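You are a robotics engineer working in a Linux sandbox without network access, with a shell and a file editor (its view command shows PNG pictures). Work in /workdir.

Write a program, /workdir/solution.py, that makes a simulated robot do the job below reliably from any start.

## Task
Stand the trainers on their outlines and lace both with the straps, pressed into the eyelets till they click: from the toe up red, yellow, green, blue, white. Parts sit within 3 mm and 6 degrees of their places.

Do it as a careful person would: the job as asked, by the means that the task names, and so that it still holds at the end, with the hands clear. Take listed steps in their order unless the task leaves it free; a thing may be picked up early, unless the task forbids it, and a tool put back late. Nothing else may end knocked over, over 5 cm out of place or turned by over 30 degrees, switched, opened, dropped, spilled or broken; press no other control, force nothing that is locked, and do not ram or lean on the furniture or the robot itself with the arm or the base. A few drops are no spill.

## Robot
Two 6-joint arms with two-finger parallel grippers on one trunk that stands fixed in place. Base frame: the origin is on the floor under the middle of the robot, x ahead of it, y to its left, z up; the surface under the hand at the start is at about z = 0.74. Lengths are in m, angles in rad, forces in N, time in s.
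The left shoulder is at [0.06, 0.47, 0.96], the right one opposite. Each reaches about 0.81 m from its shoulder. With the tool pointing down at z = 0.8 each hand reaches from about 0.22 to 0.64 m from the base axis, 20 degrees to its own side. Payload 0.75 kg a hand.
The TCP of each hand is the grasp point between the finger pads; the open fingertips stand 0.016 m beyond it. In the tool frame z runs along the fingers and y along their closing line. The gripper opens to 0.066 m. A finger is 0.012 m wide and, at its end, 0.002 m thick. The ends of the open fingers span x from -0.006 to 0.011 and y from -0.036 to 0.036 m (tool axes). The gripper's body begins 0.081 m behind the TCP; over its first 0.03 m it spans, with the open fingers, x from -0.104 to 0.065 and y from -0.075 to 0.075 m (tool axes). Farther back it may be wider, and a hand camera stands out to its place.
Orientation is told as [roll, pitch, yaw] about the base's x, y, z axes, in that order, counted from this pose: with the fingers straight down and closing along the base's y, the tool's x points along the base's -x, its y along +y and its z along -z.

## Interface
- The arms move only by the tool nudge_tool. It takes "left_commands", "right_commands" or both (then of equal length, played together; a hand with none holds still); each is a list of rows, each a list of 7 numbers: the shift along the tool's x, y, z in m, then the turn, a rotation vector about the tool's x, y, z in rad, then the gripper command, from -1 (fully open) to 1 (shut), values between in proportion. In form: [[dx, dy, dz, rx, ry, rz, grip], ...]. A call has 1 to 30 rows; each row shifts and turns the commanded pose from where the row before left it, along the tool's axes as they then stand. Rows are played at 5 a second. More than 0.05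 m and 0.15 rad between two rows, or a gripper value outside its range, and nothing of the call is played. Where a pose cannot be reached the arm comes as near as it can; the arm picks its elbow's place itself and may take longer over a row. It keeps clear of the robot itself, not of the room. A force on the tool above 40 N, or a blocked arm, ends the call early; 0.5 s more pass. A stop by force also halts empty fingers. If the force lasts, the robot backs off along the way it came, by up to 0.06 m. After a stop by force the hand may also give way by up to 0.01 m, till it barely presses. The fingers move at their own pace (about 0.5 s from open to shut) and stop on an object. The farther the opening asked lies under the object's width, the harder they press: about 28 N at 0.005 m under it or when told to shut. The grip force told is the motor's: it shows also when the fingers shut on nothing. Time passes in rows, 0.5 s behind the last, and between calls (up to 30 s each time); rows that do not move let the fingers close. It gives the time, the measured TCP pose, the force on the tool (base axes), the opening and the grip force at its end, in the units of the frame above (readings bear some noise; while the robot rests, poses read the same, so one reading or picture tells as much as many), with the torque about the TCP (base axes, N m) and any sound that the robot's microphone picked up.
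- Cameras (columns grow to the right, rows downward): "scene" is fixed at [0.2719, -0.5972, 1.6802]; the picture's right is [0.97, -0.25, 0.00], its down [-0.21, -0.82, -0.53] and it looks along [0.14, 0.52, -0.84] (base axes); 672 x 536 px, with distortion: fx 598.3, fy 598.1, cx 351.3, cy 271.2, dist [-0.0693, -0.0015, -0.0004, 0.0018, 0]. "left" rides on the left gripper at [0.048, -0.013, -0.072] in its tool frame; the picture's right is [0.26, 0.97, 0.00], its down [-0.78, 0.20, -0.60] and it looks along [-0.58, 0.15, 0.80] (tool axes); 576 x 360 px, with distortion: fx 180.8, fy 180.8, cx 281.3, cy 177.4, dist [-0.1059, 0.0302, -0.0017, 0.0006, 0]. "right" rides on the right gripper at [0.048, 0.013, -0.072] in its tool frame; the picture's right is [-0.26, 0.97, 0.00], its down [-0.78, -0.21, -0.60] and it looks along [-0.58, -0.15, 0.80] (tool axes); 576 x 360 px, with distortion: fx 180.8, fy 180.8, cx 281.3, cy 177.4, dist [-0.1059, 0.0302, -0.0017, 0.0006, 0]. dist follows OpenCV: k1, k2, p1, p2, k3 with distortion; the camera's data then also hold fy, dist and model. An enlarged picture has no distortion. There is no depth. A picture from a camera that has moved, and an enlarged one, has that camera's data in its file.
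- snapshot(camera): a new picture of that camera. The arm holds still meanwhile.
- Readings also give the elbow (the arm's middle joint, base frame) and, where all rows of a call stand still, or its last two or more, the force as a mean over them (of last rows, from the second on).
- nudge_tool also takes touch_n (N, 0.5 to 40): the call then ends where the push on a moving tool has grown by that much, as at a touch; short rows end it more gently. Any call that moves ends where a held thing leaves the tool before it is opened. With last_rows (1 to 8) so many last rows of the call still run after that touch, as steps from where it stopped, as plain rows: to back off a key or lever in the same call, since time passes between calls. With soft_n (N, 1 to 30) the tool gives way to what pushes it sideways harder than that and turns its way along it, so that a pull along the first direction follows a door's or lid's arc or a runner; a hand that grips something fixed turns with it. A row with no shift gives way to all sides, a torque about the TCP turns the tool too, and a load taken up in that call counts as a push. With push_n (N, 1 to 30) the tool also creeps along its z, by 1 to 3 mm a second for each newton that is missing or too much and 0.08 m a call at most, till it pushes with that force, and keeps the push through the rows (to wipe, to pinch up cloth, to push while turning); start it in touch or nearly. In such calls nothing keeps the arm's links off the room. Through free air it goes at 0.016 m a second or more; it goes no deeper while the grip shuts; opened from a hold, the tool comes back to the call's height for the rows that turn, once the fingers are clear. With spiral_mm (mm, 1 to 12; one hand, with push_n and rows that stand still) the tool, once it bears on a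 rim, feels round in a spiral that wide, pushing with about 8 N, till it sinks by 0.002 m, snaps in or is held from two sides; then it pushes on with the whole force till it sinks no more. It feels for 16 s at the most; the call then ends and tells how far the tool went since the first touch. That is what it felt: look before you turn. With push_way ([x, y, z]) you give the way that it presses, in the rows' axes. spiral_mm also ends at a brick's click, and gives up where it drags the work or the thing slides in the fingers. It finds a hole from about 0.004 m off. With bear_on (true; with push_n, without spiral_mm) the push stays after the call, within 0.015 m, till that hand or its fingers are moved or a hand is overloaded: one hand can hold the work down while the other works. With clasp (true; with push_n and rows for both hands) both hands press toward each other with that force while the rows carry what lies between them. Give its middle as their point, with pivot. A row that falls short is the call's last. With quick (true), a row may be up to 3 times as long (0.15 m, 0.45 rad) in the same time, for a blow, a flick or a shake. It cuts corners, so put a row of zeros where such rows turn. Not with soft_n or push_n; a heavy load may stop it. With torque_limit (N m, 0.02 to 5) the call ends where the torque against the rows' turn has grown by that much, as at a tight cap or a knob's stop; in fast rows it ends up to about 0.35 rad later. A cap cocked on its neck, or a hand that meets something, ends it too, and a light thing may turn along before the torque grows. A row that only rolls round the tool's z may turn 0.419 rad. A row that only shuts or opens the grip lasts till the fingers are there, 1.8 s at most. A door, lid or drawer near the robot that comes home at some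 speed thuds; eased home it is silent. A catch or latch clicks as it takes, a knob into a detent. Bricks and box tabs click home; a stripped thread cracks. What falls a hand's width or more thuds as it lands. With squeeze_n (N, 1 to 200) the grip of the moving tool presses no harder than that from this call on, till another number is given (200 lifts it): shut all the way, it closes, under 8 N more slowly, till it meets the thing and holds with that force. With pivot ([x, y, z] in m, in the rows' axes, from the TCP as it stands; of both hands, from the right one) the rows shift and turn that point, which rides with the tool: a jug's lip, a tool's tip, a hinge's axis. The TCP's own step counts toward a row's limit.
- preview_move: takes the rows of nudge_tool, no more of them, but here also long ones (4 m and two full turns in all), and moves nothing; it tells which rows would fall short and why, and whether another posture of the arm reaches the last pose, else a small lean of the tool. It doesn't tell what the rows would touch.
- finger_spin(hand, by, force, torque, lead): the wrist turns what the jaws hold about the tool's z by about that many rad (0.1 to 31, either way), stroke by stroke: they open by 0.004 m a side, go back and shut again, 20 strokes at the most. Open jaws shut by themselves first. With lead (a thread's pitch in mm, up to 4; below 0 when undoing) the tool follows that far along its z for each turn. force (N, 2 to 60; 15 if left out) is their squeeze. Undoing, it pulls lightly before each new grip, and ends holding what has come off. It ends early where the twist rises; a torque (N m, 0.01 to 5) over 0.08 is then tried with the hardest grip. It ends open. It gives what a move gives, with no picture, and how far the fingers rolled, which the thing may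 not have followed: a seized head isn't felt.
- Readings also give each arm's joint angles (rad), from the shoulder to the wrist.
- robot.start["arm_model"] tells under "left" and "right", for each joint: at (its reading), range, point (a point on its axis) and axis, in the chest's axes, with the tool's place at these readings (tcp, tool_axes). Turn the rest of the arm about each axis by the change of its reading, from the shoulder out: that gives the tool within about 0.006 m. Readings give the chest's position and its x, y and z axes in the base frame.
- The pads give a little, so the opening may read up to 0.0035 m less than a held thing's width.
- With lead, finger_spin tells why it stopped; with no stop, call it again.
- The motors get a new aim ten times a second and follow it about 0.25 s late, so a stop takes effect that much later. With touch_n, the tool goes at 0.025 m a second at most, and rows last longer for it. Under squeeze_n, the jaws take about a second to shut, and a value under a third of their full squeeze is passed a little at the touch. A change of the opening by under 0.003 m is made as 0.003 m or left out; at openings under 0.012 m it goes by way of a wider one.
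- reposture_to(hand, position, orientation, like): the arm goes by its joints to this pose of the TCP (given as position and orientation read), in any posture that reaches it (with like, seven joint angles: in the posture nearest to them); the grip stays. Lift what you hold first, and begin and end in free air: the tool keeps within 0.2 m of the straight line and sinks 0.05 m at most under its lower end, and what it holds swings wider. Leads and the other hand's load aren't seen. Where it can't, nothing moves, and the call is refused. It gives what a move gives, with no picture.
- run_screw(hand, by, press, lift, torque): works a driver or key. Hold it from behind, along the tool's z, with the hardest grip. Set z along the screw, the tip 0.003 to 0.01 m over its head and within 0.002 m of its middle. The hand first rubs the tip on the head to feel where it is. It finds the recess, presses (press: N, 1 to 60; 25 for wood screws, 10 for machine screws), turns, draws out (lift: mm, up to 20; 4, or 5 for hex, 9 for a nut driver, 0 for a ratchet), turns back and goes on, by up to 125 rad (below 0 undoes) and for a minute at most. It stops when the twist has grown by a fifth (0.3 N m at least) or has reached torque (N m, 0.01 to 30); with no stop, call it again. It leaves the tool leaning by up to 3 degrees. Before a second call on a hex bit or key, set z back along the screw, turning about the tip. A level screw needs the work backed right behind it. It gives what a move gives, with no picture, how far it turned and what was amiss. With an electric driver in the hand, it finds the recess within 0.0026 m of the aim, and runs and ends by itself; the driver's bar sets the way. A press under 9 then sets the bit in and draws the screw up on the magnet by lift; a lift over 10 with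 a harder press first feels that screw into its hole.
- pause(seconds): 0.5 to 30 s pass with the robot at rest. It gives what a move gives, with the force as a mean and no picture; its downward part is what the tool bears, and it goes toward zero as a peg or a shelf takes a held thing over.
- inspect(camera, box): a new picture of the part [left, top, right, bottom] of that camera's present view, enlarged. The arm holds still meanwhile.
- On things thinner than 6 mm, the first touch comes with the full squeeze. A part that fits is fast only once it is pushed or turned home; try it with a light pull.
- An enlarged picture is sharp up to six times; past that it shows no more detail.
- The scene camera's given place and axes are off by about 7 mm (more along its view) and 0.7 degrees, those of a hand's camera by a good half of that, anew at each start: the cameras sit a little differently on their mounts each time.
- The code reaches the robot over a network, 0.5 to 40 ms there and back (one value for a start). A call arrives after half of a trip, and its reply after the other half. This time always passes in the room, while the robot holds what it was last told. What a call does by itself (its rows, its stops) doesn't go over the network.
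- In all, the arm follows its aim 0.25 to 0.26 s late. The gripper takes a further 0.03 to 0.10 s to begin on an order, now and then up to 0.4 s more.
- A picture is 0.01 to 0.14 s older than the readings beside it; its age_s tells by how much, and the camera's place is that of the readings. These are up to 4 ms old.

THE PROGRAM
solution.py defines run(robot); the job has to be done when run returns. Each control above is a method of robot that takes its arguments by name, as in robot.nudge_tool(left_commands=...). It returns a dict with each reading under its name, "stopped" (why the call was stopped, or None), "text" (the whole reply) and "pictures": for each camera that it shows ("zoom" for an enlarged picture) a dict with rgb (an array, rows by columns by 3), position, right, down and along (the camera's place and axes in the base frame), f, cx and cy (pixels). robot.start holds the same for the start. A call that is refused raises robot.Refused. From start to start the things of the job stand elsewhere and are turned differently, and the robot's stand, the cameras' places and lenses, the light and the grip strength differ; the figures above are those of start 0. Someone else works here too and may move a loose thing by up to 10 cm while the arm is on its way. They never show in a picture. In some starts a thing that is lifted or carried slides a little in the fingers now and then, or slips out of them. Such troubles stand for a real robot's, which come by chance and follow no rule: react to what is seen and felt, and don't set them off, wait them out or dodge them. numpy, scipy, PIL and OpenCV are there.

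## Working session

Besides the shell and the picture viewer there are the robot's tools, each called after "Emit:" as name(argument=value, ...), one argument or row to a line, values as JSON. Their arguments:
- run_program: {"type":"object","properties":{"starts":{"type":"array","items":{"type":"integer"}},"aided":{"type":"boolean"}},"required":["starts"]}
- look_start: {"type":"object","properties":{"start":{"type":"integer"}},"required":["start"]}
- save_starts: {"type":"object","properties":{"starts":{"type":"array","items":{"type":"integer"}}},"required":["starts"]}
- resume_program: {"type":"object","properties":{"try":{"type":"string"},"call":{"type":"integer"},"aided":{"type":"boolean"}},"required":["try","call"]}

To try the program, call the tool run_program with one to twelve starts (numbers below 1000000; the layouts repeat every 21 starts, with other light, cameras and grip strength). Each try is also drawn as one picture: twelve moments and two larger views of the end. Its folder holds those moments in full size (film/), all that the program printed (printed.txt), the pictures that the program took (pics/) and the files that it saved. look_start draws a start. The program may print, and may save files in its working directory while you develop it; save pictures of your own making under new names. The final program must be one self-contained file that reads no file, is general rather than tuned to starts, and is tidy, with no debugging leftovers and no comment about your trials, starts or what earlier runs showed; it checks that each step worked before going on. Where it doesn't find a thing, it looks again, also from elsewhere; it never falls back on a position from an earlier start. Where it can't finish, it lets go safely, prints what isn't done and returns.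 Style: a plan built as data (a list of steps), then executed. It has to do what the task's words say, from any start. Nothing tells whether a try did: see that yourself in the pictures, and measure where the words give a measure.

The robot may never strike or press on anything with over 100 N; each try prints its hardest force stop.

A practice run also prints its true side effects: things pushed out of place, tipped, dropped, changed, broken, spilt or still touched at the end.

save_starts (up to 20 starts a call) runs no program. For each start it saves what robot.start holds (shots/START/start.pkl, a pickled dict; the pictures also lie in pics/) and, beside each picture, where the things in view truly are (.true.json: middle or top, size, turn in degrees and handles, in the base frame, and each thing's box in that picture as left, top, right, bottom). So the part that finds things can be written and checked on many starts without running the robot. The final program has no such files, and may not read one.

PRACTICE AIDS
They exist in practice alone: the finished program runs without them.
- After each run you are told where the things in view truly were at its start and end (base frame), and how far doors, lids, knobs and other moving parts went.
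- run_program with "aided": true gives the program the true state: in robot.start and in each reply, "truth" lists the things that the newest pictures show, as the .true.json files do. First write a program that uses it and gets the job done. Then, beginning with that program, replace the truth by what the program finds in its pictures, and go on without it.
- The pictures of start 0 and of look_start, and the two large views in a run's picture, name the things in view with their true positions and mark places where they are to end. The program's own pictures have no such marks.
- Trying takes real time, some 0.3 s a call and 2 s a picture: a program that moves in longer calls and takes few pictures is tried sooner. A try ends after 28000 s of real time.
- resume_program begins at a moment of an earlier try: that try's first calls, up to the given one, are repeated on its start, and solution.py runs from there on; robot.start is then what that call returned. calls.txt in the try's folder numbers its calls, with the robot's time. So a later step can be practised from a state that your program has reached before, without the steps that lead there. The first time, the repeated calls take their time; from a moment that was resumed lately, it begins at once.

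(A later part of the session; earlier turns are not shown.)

```bash
cd /workdir; cat src/40_arm.py
```

```text
# -------------------------------------------------------------------- arms

MOVING_JOINTS = [0, 1, 3, 4, 5, 6]
AT_REST = np.diag([-1.0, 1, -1])
SCATTER = np.array([1.0, 1.8, 3.0, 3.5, 3.0, 3.5]) * 1e-3
STIFFNESS = np.array([150.0, 205, 205, 45, 50, 10])
ROOM = np.array([0.2, 0.1, 0.55, 0.3, 0.25, 0.25])
ROW_SHIFT, ROW_TURN, MOST_ROWS = 0.048, 0.145, 30


class Arm:
    """One arm: its kinematics, its calibration and what it was last told.

    Poses are true poses of the tip.  The joints' readings are off by constant
    angles, which are learned from pictures; they also trail their aim by a
    sag plus friction, which is learned from every free move.
    """

    def __init__(self, robot, name):
        self.robot, self.name = robot, name
        self.side = 1 if name == "left" else -1
        start = robot.start
        model = start["arm_model"][name]
        points = np.array(model["point"]) + start["chest position"]
        self.shoulder = points[1]
        ends = [points[1], points[3], points[5], np.add(model["tcp"], start["chest position"])]
        self.links = np.linalg.norm(np.diff(ends, axis=0), axis=1)
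        upper = points[3] - points[1]
        self.crank = np.arctan2(np.hypot(*upper[:2]), upper[2]) - model["at"][1]
        self.limits = np.array(model["range"])[MOVING_JOINTS].T + [[0.004], [-0.004]]
        self.limits[0, 2] = self.crank + 0.1
        self.limits[0, 4] = 0.1
        self.offsets, self.calibrated, self.clicks, self.pops = np.zeros(6), False, 0, 0
        self.parked = self.tip_at(np.array([-1.85 * self.side, -0.6, 2.35, 0, 0.95, 0]))
        self.note(start)
        self.aim = self.joints.copy()
        self.grip = -1.0
        self.lens = start["pictures"][name]
        self.mount = inverse(self.tip) @ camera_pose(self.lens)
        self.lag = np.array([[0, -8, 0, 0, 0, 0], [3, 17, 9, 6, 5, 5]]).T * 1e-3
        self.lag_doubt = np.array([np.diag([s, s / 2]) ** 2 for s in self.lag[:, 1]])

    def tool(self, q):
        turn = rot(Z * q[0])
        forearm = turn @ rot(Y * (q[1] + q[2]))
        hand = forearm @ rot(Z * q[3]) @ rot(Y * q[4]) @ rot(Z * q[5])
        ways = np.c_[turn @ rot(Y * (q[1] + self.crank))[:, 2], forearm[:, 2], hand[:, 2]]
        return pose(hand, self.shoulder + ways @ self.links)

    def solve(self, tool, least_bend=0.0):
        """Joint angles for a pose of the tool; the arm stretches toward what is too far."""
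        upper, fore, hand = self.links
        wrist = tool[:3, 3] - hand * tool[:3, 2] - self.shoulder
        bend = np.arccos(np.clip((wrist @ wrist - upper ** 2 - fore ** 2) / (2 * upper * fore), -1, np.cos(least_bend)))
        lean = (np.arctan2(np.hypot(*wrist[:2]), wrist[2])
                - np.arctan2(fore * np.sin(bend), upper + fore * np.cos(bend)))
        waist = np.arctan2(wrist[1], wrist[0])
        r = (rot(Z * waist) @ rot(Y * (lean + bend))).T @ tool[:3, :3]
        return np.array([waist, lean - self.crank, bend + self.crank, np.arctan2(r[1, 2], r[0, 2]),
                         np.arccos(np.clip(r[2, 2], -1, 1)), np.arctan2(r[2, 1], -r[2, 0])])

    def tip_at(self, joints):
        return self.tool(joints + self.offsets) @ TIP

    @property
    def tip(self):
        return self.tip_at(self.joints)

    def joints_for(self, tip):
        return self.solve(tip @ inverse(TIP)) - self.offsets

    def strain(self, tip):
        """How near a pose brings the joints to the ends of their ranges; infinite if beyond."""
        q = self.joints_for(tip)
        room = np.minimum(q - self.limits[0], self.limits[1] - q) / ROOM
        return (np.maximum(1 - room, 0) ** 2).sum() if room.min() > 0 else np.inf

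    def reaches(self, tip):
        return self.strain(tip) < np.inf

    def note(self, reply):
        turn = Rotation.from_euler("xyz", reply[self.name + "_orientation"]).as_matrix()
        self.joints = self.solve(pose(turn @ AT_REST, reply[self.name + "_position"]))
        self.opening = reply[self.name + "_gripper_width"]
        self.force = np.array(reply[self.name + "_contact_force"])
        heard = str(reply.get("heard"))
        self.pops += heard.count("pop")
        self.clicks += heard.count("snap") - heard.count("pop")
        self.reply = reply

    def set_opening(self, opening):
        """Choose the opening that the next rows ask for."""
        self.grip = float(np.clip(1 - 2 * opening / FULL_OPENING, -1, 1))

    def rows_to(self, aims):
        """Rows that lead the commanded pose through these joint angles."""
        rows, last = [], self.aim
        for aim in aims:
            six = between(self.tool(last), self.tool(aim))
            parts = max(np.linalg.norm(six[:3]) / ROW_SHIFT, np.linalg.norm(six[3:]) / ROW_TURN)
            if parts > 1:
                self.aim, before = last, self.aim
                rows += self.rows_to(np.linspace(last, aim, int(parts) + 2)[1:])
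                self.aim = before
            else:
                rows.append([*map(float, six), self.grip])
            last = aim
        return rows

    def play(self, aims, **options):
        """Send the arm through these aims and return the last reply."""
        rows = self.rows_to(aims)
        for first in range(0, len(rows), MOST_ROWS):
            reply = self.robot.nudge_tool(
                **{self.name + "_commands": rows[first:first + MOST_ROWS]}, **options)
            self.note(reply)
            if self.has_lost_aim():
                self.regain_aim()
                return dict(reply, stopped="a pose was out of reach")
            if reply["stopped"]:
                self.aim = self.joints
                return reply
        self.aim = np.array(aims[-1])
        return reply

    def has_lost_aim(self):
        """Whether a row has fallen short, or the elbow has gone through the straight position."""
        return "out of reach" in self.reply["text"] or self.reply[self.name + "_joint angles"][3] < self.crank - 0.02

    def regain_aim(self):
        """Name the commanded pose anew: just above the hand, with the elbow bent."""
        self.aim = self.joints
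        aim = self.solve(shift(Z * 0.02) @ self.tool(self.joints), 0.5)
        above = self.tool(aim)
        try:
            self.note(self.robot.reposture_to(
                hand=self.name, position=above[:3, 3].tolist(), like=np.insert(aim, 2, 0).tolist(),
                orientation=Rotation.from_matrix(above[:3, :3] @ AT_REST).as_euler("xyz").tolist()))
        except self.robot.Refused:
            return
        self.aim = aim

    def follow(self, path, rest=0, learn=True, **options):
        """Move the joints along a path, leading each by as much as it trails."""
        start, last, aims = self.joints, self.joints, []
        for q in path:
            way = np.where(abs(q - last) * len(path) > [4e-4, 4e-4, 6e-4, 3e-3, 1e-3, 3e-3],
                           np.sign(q - last), 0)
            aims.append(np.clip(q + self.lag[:, 0] + way * self.lag[:, 1], *self.limits))
            pace, last = abs(q - last), q
        reply = self.play(aims + aims[-1:] * rest, **options)
        if learn and not reply["stopped"]:
            self.learn_lag(way, pace * 0.5 ** rest, self.joints - start, path[-1] - start)
        return reply

    def learn_lag(self, way, pace, moved, wanted):
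        travel = np.linalg.norm(moved)
        for j in range(6):
            size = self.lag[j, 1]
            self.lag_doubt[j] += np.diag([0.12 + min(travel, 1) * 0.6, 0.06 + min(travel, 1) * 0.2]) ** 2 * size ** 2
            if way[j]:
                trail = self.aim[j] - self.joints[j]
                if abs(wanted[j]) > 1e-3 and moved[j] / wanted[j] < 0.25:
                    trail += way[j] * 0.12 * size
                h = np.array([1, way[j]])
                gain = self.lag_doubt[j] @ h / (h @ self.lag_doubt[j] @ h + (SCATTER[j] + 0.1 * pace[j]) ** 2)
                self.lag[j] += gain * (trail - h @ self.lag[j])
                self.lag_doubt[j] -= np.outer(gain, h @ self.lag_doubt[j])
                self.lag[j, 1] = np.clip(self.lag[j, 1], 1.5e-3, 0.03)

    def line(self, target, stride=0.03, start=None):
        """Joint angles along the straight way to a pose."""
        start = self.tip if start is None else start
        six = between(start, target)
        count = int(max(np.linalg.norm(six[:3]) / stride, np.linalg.norm(six[3:]) / 0.13)) + 1
        return [self.joints_for(start @ step(six * k / count)) for k in range(1, count + 1)]

    def swing(self, target, start=None):
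        """Joint angles along the way to a pose on which all joints turn evenly."""
        first = self.joints if start is None else self.joints_for(start)
        last = self.joints_for(target)
        marks = [self.tool(q) for q in np.linspace(first, last, 9)]
        count = max(max(gap(a, b) / 0.042, angle(a, b) / 0.135) for a, b in zip(marks, marks[1:]))
        return list(np.linspace(first, last, int(8 * count) + 2)[1:])

    def move(self, *targets, stride=0.03, rest=1, **options):
        """Go straight through these poses."""
        path, start = [], self.tip
        for target in targets:
            if not self.reaches(target):
                raise Failed(f"the {self.name} arm cannot reach there")
            path += self.line(target, stride, start)
            start = target
        return self.follow(path, rest, **options)

    def raised(self, tip):
        """The pose straight above this one at which the hand clears all that stands."""
        lowest = min(carry(tip, HAND)[:, 2].min(), tip[2, 3])
        return shift(Z * max(CLEAR - lowest, 0)) @ tip

    def way_to(self, target):
        """Joint angles along the way up, across and down to a pose; in between, the elbow stays bent."""
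        up, over = self.raised(self.tip), self.raised(target)
        path = self.line(up, 0.04) if gap(up, self.tip) > 0.005 else []
        path += path[-1:] + [self.joints_for(self.raised(self.tip_at(q))) for q in self.swing(over, up)]
        if gap(over, target) > 0.005:
            path += path[-1:] + self.line(target, 0.035, over)
        path = np.clip(path, *self.limits)
        for k, q in enumerate(path):
            least = min(self.crank + 0.35, self.joints[2] + 0.06 * (k + 1), path[-1, 2] + 0.06 * (len(path) - k - 1))
            if q[2] < least:
                q[:] = self.solve(self.tool(q), least - self.crank)
        return list(np.clip(path, *self.limits))

    def is_free(self, target, *further):
        """Whether the way to a pose, and on through further ones, keeps clear of the robot itself."""
        way = self.way_to(target)
        tools = [self.tool(q) for q in (self.aim, *way[::-max(len(way) // 8, 1)][::-1],
                                        *map(self.joints_for, further))]
        rows = [[*map(float, between(a, b)), self.grip] for a, b in zip(tools, tools[1:])]
        return "fall short" not in self.robot.preview_move(**{self.name + "_commands": rows})["text"]

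    def travel(self, target):
        """Go up, across and down to a pose; near full stretch, friction alone may stop a move."""
        if not self.reaches(target):
            raise Failed(f"the {self.name} arm cannot reach there")
        for _ in range(5):
            start = self.tip
            away = (target - start)[:3, 3]
            near = angle(start, target) < 0.3 and (np.linalg.norm(away) < 0.06 or np.hypot(*away[:2]) < 0.015)
            stopped = self.follow(self.line(target) if near else self.way_to(target), rest=1)["stopped"]
            if not stopped or "held thing" in stopped:
                return
            if gap(start, self.tip) < 2 * MM:
                break
        raise Failed("a move was stopped: " + stopped)

    def ease(self, way, stride):
        """Move by a shift while in touch with something; how far the tip has come along it."""
        start = self.tip
        self.follow(self.line(shift(way) @ start, stride), rest=1, learn=False)
        return unit(way) @ (self.tip - start)[:3, 3]

    def rest(self):
        """Stay where the hand is, without pressing on anything."""
        self.play([self.joints + self.lag[:, 0]])

    def release(self):
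        """Open the fingers a little and draw them back."""
        self.rest()
        self.work_fingers(max(self.opening, 0.012) + 0.009)
        self.ease(-0.025 * self.tip[:3, 2], 0.008)

    def holds(self):
        return self.grip == 1 and self.opening > MM

    def let_go(self):
        """Lower whatever the fingers hold till it rests, and release it."""
        if self.grip == 1:
            for _ in range(25 if self.holds() else 0):
                if self.ease(-0.012 * Z, 0.006) < 0.004:
                    break
            self.release()

    def leads_for(self, force, joints):
        """By how much the aims must lead the joints for the tip to push with a force."""
        here = self.tip_at(joints)[:3, 3]
        levers = np.array([self.tip_at(joints + d)[:3, 3] - here for d in np.eye(6) * 1e-4]) / 1e-4
        return levers @ force / STIFFNESS

    def shove(self, way):
        """Push harder and harder, short of the arm's stop, till what the tip bears on gives a little."""
        aim, start, force = self.aim, self.tip, 8.0
        for _ in range(10):
            if self.play([aim + self.leads_for(way * force, self.joints)] * 2)["stopped"]:
                force *= 0.8
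            else:
                self.note(self.robot.pause(seconds=0.5 + force / 8))
                force = min(force + np.clip(0.6 * (35 - np.linalg.norm(self.force)), -6, 7), 36)
            if gap(self.tip, start) > 0.006:
                break
        self.rest()

    def work_fingers(self, opening):
        """Open or shut without moving; the jolt of a finger's first touch may halt them."""
        self.set_opening(opening)
        for _ in range(3):
            if not self.play([self.aim])["stopped"]:
                return

    def view(self, point, tilt, azimuth, distance, roll=0.0, lead=17 * DEG):
        """Bring the camera to see a point along a slanted way, by lead clear of the tool's axis."""
        for more in np.arange(0, 50, 5) * DEG:
            way = downward(tilt + more, azimuth)
            turn = frame(way, heading(azimuth + 90 * DEG + roll), point)[:3, :3] @ rot(Y * lead)
            view = pose(turn, point - way * distance - turn @ self.mount[:3, 3])
            view = shift(way * gap(view, self.raised(view)) / way[2]) @ view
            if self.strain(view) < 0.3 and self.is_free(view):
                self.travel(view)
                return True
        return False

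    def look(self, points, margin=0.01):
        """An enlarged picture of these points from the hand's camera."""
        data = enlarge(self.robot, self.name, self.lens, self.tip @ self.mount, points, margin)
        picture = Picture(data, self.tip @ self.mount, self.joints)
        picture.hide(finger_solid(self.opening, 0.045), self.tip)
        return picture


def enlarge(robot, camera, lens, where, points, margin):
    """The camera's data and enlarged picture for a box round these points."""
    local = carry(inverse(where), np.reshape(points, (-1, 3)))
    local = np.vstack([local + margin * d for d in (X, -X, Y, -Y)])
    local[:, 2] = np.maximum(local[:, 2], np.linalg.norm(local[:, :2], axis=1) / 2)
    matrix = np.array([[lens["f"], 0, lens["cx"]], [0, lens.get("fy", lens["f"]), lens["cy"]], [0, 0, 1]])
    uv = cv2.projectPoints(local, np.zeros(3), np.zeros(3), matrix,
                           np.asarray(lens.get("dist", np.zeros(5)), float))[0].reshape(-1, 2)
    size = np.array(lens["rgb"].shape[1::-1])
    low, high = np.clip(uv.min(0), 0, size), np.clip(uv.max(0), 0, size)
    half = size / 2 * np.clip(((high - low) / size).max(), 1 / 6, 1)
    middle = np.clip((low + high) / 2, half, size - half)
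    box = [int(round(v)) for v in (*(middle - half), *(middle + half))]
    return robot.inspect(camera=camera, box=box)["pictures"]["zoom"]


def survey(robot):
    """The workspace as the scene camera shows it, pieced together from enlarged pictures."""
    lens = robot.start["pictures"]["scene"]
    where, tile = camera_pose(lens), np.array(lens["rgb"].shape[1::-1])
    f = np.linalg.norm(where[:3, 3] - WORKSPACE.mean(0)) / (0.7 * MM)
    local = carry(inverse(where), lattice(*WORKSPACE, 0.02))
    uv = local[:, :2] / local[:, 2:] * f
    low, size = uv.min(0), np.ptp(uv, axis=0).astype(int)
    rgb, hidden = np.zeros((*size[::-1], 3), np.uint8), np.ones(size[::-1], np.uint8)
    part = size / np.ceil(size / (0.97 * tile))
    for corner in np.unique(np.minimum((uv - low) // part, np.round(size / part) - 1), axis=0):
        edges = (low + part * (corner + lattice([-0.05] * 2, [1.05] * 2, 2))) / f
        data = enlarge(robot, "scene", lens, where, carry(where, np.c_[edges, np.ones(4)]), 0)
        zoom = f / data["f"]
        warp = np.c_[np.eye(2) * zoom, -low - zoom * np.array([data["cx"], data["cy"]])]
        covered = cv2.warpAffine(np.full(tile[::-1], 255, np.uint8), warp, size) == 255
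        rgb[covered], hidden[covered] = cv2.warpAffine(data["rgb"], warp, size)[covered], 0
    picture = Picture(dict(rgb=rgb, f=f, cx=-low[0], cy=-low[1]), where)
    picture.hidden = hidden
    return picture


def together(*moves):
    """Lead both arms through their paths at once; each move is (arm, path)."""
    plans = {arm: [q + arm.lag[:, 0] for q in path] for arm, path in moves}
    rows = {arm: arm.rows_to(aims) for arm, aims in plans.items()}
    count = max(map(len, rows.values())) + 2
    for arm in rows:
        rows[arm] += [[0.0] * 6 + [arm.grip]] * (count - len(rows[arm]))
    for first in range(0, count, MOST_ROWS):
        reply = arm.robot.nudge_tool(**{arm.name + "_commands": rows[arm][first:first + MOST_ROWS]
                                        for arm in rows})
        for arm in rows:
            arm.note(reply)
            reply = dict(reply, heard=None)
            arm.aim = arm.joints if reply["stopped"] else plans[arm][-1]
        if any(arm.has_lost_aim() for arm in rows):
            for arm in rows:
                arm.regain_aim()
            return
        if reply["stopped"]:
            return
```

```bash
cd /workdir; cat dev/e24.py; cat dev/e6.py; cat dev/e25.py; cat tmp/pops3.py
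```

```text
"""provoked drops on and beside the trainers"""
from e6 import *
thread=S.Strap.thread
class Dropped(BaseException): pass
def provoke(d):
    def f(s):
        S.Strap.thread=thread; s.eyelets_missing=True
        if s.is_at_seat(s.pose): return thread(s)
        s.lead_to(12,26,s.arm.travel)
        if abs(d[0])>15: s.arm.move(s.seat@S.shift(np.array([0,12e-3,40e-3]))@s.held,s.seat@S.shift(np.array([d[0],d[1],40])*1e-3)@s.held)
        t=s.seat@S.shift(np.array(d)*1e-3)@s.held
        if s.arm.reaches(t): s.arm.move(t)
        s.check_hold(); s.eyelets_missing=False
        s.arm.work_fingers(0.03); s.arm.work_fingers(0); s.check_hold(); s.arm.release(); raise Dropped
    S.Strap.thread=f
@guarded
def run(robot,total=850):
    c,k=resume(robot); n=int(os.getcwd().split('start')[-1]); t=robot.start['t']; g=np.random.default_rng(n)
    now=lambda:max(a.reply['t'] for a in c.arms.values())
    if k<7:
        for task in S.PLAN[:7]: S.carry_out(c,*task)
        t=checkpoint(c,7)
    def draw(i):
        if i==0: return (g.uniform(-2,2),g.uniform(6,14),g.uniform(8,14))
        if g.random()<.5: return (g.uniform(-14,14),g.uniform(0,50),g.uniform(20,35))
        return (g.choice([-1,1])*g.uniform(16,70),g.uniform(0,80),g.uniform(20,40))
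    try:
        for j,(_,side,col) in enumerate(S.PLAN[7:17]):
            if j+7<k: continue
            last=None
            for i in range(3):
                t0=now(); LIMIT[0]=t0+330; d=draw(i)
                if i<2 and t0<total: provoke(d)
                try: r=S.carry_out(c,'lace',side,col)
                except Dropped: r='dropped'
                if last: print(f'RESULT {side} {col} drop {np.round(last)} -> {r} in {now()-t0:.0f}s',flush=True)
                last=d
                if r!='dropped': break
                print('PROVOKED',np.round(d))
            S.Strap.thread=thread
            if r: break
            checkpoint(c,8+j,(side,col))
            if now()>total: break
    except Stop: print(f'RESULT {side} {col} drop {np.round(last) if last else None} too long')
    LIMIT[0]=1e9; c.survey()
import sys,os,copy,ctypes; sys.path.insert(0,'/workdir/dev'); ctypes.CDLL('libc.so.6').mallopt(-3,1<<20)
from hooks import *; from tracer import *
S=load(); instrument_straps(S,*instrument(S))
S.Picture.__getstate__=lambda p:{k:v for k,v in dict(p.__dict__,layers={}).items() if k!='plain'}
def attach(c,robot):
    c.robot=robot
    for a in c.arms.values(): a.robot=robot
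def checkpoint(c,k,task=()):
    robot=c.robot; r=robot.pause(seconds=0.5)
    attach(c,None); pickle.dump((c,k),open(f'ck{k:02d}_call{robot.k}_t{r["t"]:.2f}.pkl','wb')); attach(c,robot)
    print('== checkpoint',k,'call',robot.k,'t',r['t'],*task,flush=True); return r['t']
class Stop(BaseException): pass
def attempt(f,*a):
    import traceback
    try: f(*a)
    except S.Failed as e: print('ATTEMPT FAILED',e); return str(e)
    except Exception as e: print('ATTEMPT Error',traceback.format_exc()[-900:]); return repr(e)
S.attempt=attempt
note=S.Arm.note
def capped(a,r):
    note(a,r)
    if r['t']>LIMIT[0]: raise Stop
S.Arm.note=capped; LIMIT=[1e9]
def resume(robot):
    if robot.start['t']==0: return S.Cell(Rec(robot)),0
    fs=sorted(glob.glob(f'/workdir/runs/*_start{os.getcwd().split("start")[-1]}/ck*_t*.pkl'),key=lambda f:(round(abs(float(f.split('_t')[-1][:-4])-robot.start['t']),2),f))
    print('resuming from',fs[0],robot.start['t']); c,k=pickle.load(open(fs[0],'rb')); attach(c,Rec(robot)); c.robot.k=int(fs[0].split('call')[1].split('_')[0])
    return c,k
@guarded
def run(robot,upto=99,step_limit=600):
    c,k=resume(robot); t=robot.start['t']
    try:
        for i,task in enumerate(S.PLAN[:upto]):
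            if i<k: continue
            LIMIT[0]=t+step_limit; problem=S.carry_out(c,*task)
            if problem:
                print('STEP FAILED',task,problem)
                if task[0]!='inspect': break
            t=checkpoint(c,i+1,task)
    except Stop: print('STEP FAILED: too long',task)
    LIMIT[0]=1e9; c.survey(); import resource; u=resource.getrusage(0); print('RSS MB',u.ru_maxrss//1024,'cpu',u.ru_utime)
"""is a clicked strap welded? remedies"""
from e24 import *
MM,DEG,X,Y,Z=S.MM,S.DEG,S.X,S.Y,S.Z
count=[0]
def roll(s,deg):
    print('ROLL',deg); s.arm.move(s.pose@S.pose(S.rot(X*deg*DEG))@s.held,stride=0.003,learn=False); s.measure()
def secure(s):
    count[0]+=1
    if not s.withstands_pull(np.zeros(3)): s.arm.ease(Z*0.008,0.004); return False
    print('VARIANT',count[0]); VARIANTS[min(count[0],len(VARIANTS))-1](s)
    s.arm.release(); return True
def v_roll(s):
    roll(s,-7); roll(s,7); 
def v_press(s):
    s.press(26); s.withstands_pull(np.zeros(3))
def v_long(s):
    a=s.arm; a.play([a.aim+a.leads_for(-Z*20,a.joints)]*10); s.measure(); a.rest(); s.withstands_pull(np.zeros(3))
def v_none(s): pass
VARIANTS=[v_roll,v_press,v_long,v_none]
S.Strap.secure=secure
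@guarded
def run(robot):
    c,k=resume(robot); LIMIT[0]=robot.start['t']+240
    provoke((-1,9,11))
    try: S.carry_out(c,'lace','left','red')
    except Dropped: pass
    try: print('RESULT',S.carry_out(c,'lace','left','red'))
    except Stop: print('RESULT too long')
import sys,glob,re,numpy as np,pickle
np.set_printoptions(precision=1,suppress=True,linewidth=220)
rows=[]
for f in sorted(sum((glob.glob(f'/workdir/runs/{r}_*/printed.txt') for r in sys.argv[1].split(',')),[])):
    L=[re.sub(' +',' ',l.strip()) for l in open(f,errors='ignore') if l.strip()]
    nums=lambda l:np.array([float(x) for x in re.findall(r'-?\d+\.\d*',l)])
    for i,l in enumerate(L):
        m=re.search(r'scene_hints (\w+) strap of the (\w+)',l)
        if m: col=m[2][0]+'-'+m[1]
        m=re.search(r'is_seated (\w+) False',l)
        if m: col=col[:2]+m[1]
        if ' snap' in l and 'note' in l:
            k=i
            while k<len(L) and ' thread ' not in L[k]: k+=1
            ms=[x for x in L[i:k] if ' measure [' in x and 'shoe' in x]
            b=[x for x in L[:i] if ' measure [' in x][-1]
            if not ms or k>=len(L) or sum(' snap' in x for x in L[i:k])>1: continue
            g=(['a b c d e']+[x for x in L[:i] if 'grasp L' in x])[-1].split()
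            pop=any(' pop ' in x for x in L[i:k]); v=nums(ms[-1].split('measure')[1]); 
            rows.append(dict(run=f.split('/')[-2].replace('_start',':'),t=l.split()[0],col=col,pop=pop,seat=v[:6],shoe=v[6:12],hold=v[-6:],w=v[12],before=nums(b.split('measure')[1]),g=g[2]+g[4],early='press' not in L[i+1],F=nums(l.split(' F ')[1]),ok='True' in L[k].split()[2]))
pickle.dump(rows,open('/workdir/tmp/pops3.pkl','wb'))
import collections
print(collections.Counter((r['col'],r['pop']) for r in rows))
for side in 'lr':
    R=[r for r in rows if r['col']==side+'-red']
    for key in('seat','hold','before'):
        V=np.array([r[key][:6] for r in R if not r['pop']]); print(side,key,len(V),np.median(V,0),V.std(0))
    for r in R:
        if r['pop']: print('  POP',r['run'],r['t'],r['g'],'early' if r['early'] else '','before',r['before'][:6],'seat',r['seat'],'hold',r['hold'],'F',r['F'],r['ok'])
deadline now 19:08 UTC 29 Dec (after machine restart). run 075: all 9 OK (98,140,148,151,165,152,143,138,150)
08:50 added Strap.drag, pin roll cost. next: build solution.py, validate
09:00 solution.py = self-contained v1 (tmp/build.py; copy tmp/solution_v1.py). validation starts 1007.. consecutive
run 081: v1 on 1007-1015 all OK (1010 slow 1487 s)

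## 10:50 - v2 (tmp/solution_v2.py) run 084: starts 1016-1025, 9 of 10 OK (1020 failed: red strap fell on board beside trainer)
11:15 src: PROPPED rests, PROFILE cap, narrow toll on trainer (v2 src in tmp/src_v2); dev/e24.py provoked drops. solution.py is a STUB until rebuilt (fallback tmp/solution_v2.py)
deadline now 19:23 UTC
```

```bash
cd /workdir; cat tmp/ml.sh tmp/rl.sh tmp/lg.sh; python3 tmp/pops3.py 075,085 2>&1 | cut -c1-230; grep -an " pop " runs/085_start24/printed.txt | head -3
```

```text
#!/bin/bash
grep -av '^$' /workdir/runs/$1/printed.txt | sed 's/  */ /g; s/\[ /[/g; s/ \]/]/g; s/hold True w[0-9.]* sup [0-9./]*/h/' | grep -a "measure\|pop\|snap\|press\|withstands\|thread\|^[A-Z]" | awk '/snap/{print prev; on=1} on||/^[A-Z]/{print} /thread/{on=0} {prev=$0}' | cut -c1-150
#!/bin/bash
# rl.sh run nth-provoked [count] [width]: log after the nth provoked drop
grep -av '^$' /workdir/runs/$1/printed.txt | sed 's/  */ /g; s/\[ /[/g; s/ \]/]/g; s/the force on the tool passed its limit at \([0-9]*\) N (the readings\?/\1N/; s/stopped in row \([0-9]*\) ([a-z]* hand):/stop r\1/; s/; the commanded pose is now the//' | awk -v n=$2 '/^PROVOKED/{c++} c>=n' | grep -av "ease \|measure \[" | head -${3:-60} | cut -c1-${4:-130}
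#!/bin/bash
# lg.sh run from [to] [width]: condensed log
grep -v '^$' /workdir/runs/$1/printed.txt | sed -n "/checkpoint $2 /,/checkpoint ${3:-99} /p" | sed 's/  */ /g; s/\[ /[/g; s/ \]/]/g; s/the force on the tool passed its limit at \([0-9]*\) N (the readings\?/\1N/; s/stopped in row \([0-9]*\) ([a-z]* hand):/stop r\1/; s/; the commanded pose is now the//' | cut -c1-${4:-150}
Counter({('l-red', False): 16, ('r-red', False): 14, ('l-red', True): 11, ('l-yellow', False): 10, ('r-yellow', False): 9, ('l-green', False): 9, ('r-green', False): 9, ('l-blue', False): 9, ('r-blue', False): 9, ('l-white', False
l seat 16 [-0.1 -1.1 -0.2 -1.8 -0.1 -0.2] [0.1 0.2 0.2 0.8 0.2 0.6]
l hold 16 [ 0.  -0.5  0.1 -4.3 -0.4  0.6] [0.1 0.8 0.8 1.9 0.5 0.6]
l before 16 [ 0.3 -1.1  1.2 -0.6  0.2 -0.3] [0.3 0.3 0.2 0.3 0.3 0.3]
  POP 075:165 189s slant54flip1  before [ 0.3 -0.9  0.8 -0.6  0.7 -0.1] seat [-0.1 -0.8  0.1 -2.  -0.4 -0.4] hold [-0.1 -0.   0.2 -4.3 -0.6  1.7] F [ 6.7  9.2 30.9] True
  POP 085:24 213s slant54flip1  before [ 0.4 -0.9  1.4 -0.7  0.2 -0.7] seat [-0.3 -0.8  0.  -2.1 -0.5  0.1] hold [ 0.2 -0.2  0.1 -4.  -1.4  2.1] F [ 0.9  0.2 33. ] True
  POP 085:24 253s slant54flip1  before [ 0.1 -0.7  1.1 -1.4  0.4 -0.8] seat [-0.1 -0.8  0.  -2.6 -0.2 -0.4] hold [-0.2 -1.6  2.5  5.  -0.2  2.6] F [ 3.6  4.1 27.3] True
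  POP 085:24 293s slant54flip1  before [ 0.2 -1.   1.5 -0.3  0.2 -0.6] seat [-0.1 -0.9  0.  -1.9 -0.3 -0.8] hold [ 0.   1.7  0.1 -5.9 -1.4  2.3] F [-1.  -0.5 29.5] True
  POP 085:24 333s slant54flip1  before [ 0.2 -0.9  1.1 -1.1  0.4 -0.9] seat [-0.1 -1.5  0.2 -1.8  0.  -0.9] hold [ 0.1 -4.2  5.3  3.8 -1.1  1.2] F [ 3.3  5.5 26.2] True
  POP 085:24 374s slant54flip1  before [ 0.3 -1.1  1.2 -0.8  0.6 -1. ] seat [-0.  -1.2 -0.  -2.2  0.  -1.8] hold [ 0.2  1.2 -0.2  4.3 -1.3  0.4] F [ 5.1  7.3 28.2] True
  POP 085:24 415s slant54flip1  before [ 0.1 -0.8  1.5 -0.7  0.6 -0.6] seat [-0.1 -2.  -0.4 -2.2 -0.9 -0.2] hold [ 0.  -3.8  4.9  4.5 -0.7  2.5] F [ 5.1  4.3 26.2] True
  POP 085:24 455s slant54flip1  before [ 0.1 -1.   1.2 -0.8  0.3 -0.8] seat [-0.  -1.1 -0.  -2.1 -0.  -1.5] hold [ 0.3  1.9 -0.4  4.4 -1.8  1. ] F [ 0.2 -1.4 27. ] True
  POP 085:31 313s slant54flip1  before [ 0.3 -0.8  1.8 -0.1  0.5 -0.9] seat [ 0.  -1.  -0.  -3.  -0.  -1.3] hold [-0.1  0.2 -0.  -3.7  0.3  1.3] F [-1.4 -0.3 32.4] True
  POP 085:31 354s slant54flip1  before [ 0.2 -0.5  1.2 -0.1  0.2 -0. ] seat [-0.3 -0.4  0.  -2.1 -0.3  1.1] hold [-0.2  2.8 -0.   4.7 -0.6  3.3] F [ 5.5 10.7 29.9] True
  POP 085:31 438s slant54flip1  before [ 0.  -0.8  1.4 -1.3  0.5 -0.7] seat [-0.1 -0.8 -0.1 -3.  -0.2 -0.6] hold [-0.2 -0.7  0.2 -4.6  0.1  1.1] F [12.8 13.3 31.3] True
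r seat 14 [ 0.1 -1.1 -0.1 -1.5  0.2  0.1] [0.1 0.2 0.3 0.9 0.1 0.5]
r hold 14 [ 0.1 -0.6  0.  -4.3  0.4 -0.2] [0.2 1.3 0.8 1.9 0.7 1. ]
r before 14 [-0.3 -1.3  1.4 -0.4 -0.1  0.3] [0.3 0.3 0.4 0.4 0.2 0.4]
101:218s note right pop  F [ 0.3 -1.  -1.2]
126:258s note right pop  F [ 4.   5.3 -1.9]
152:298s note right pop  F [-0.8 -1.5 -1.8]
```

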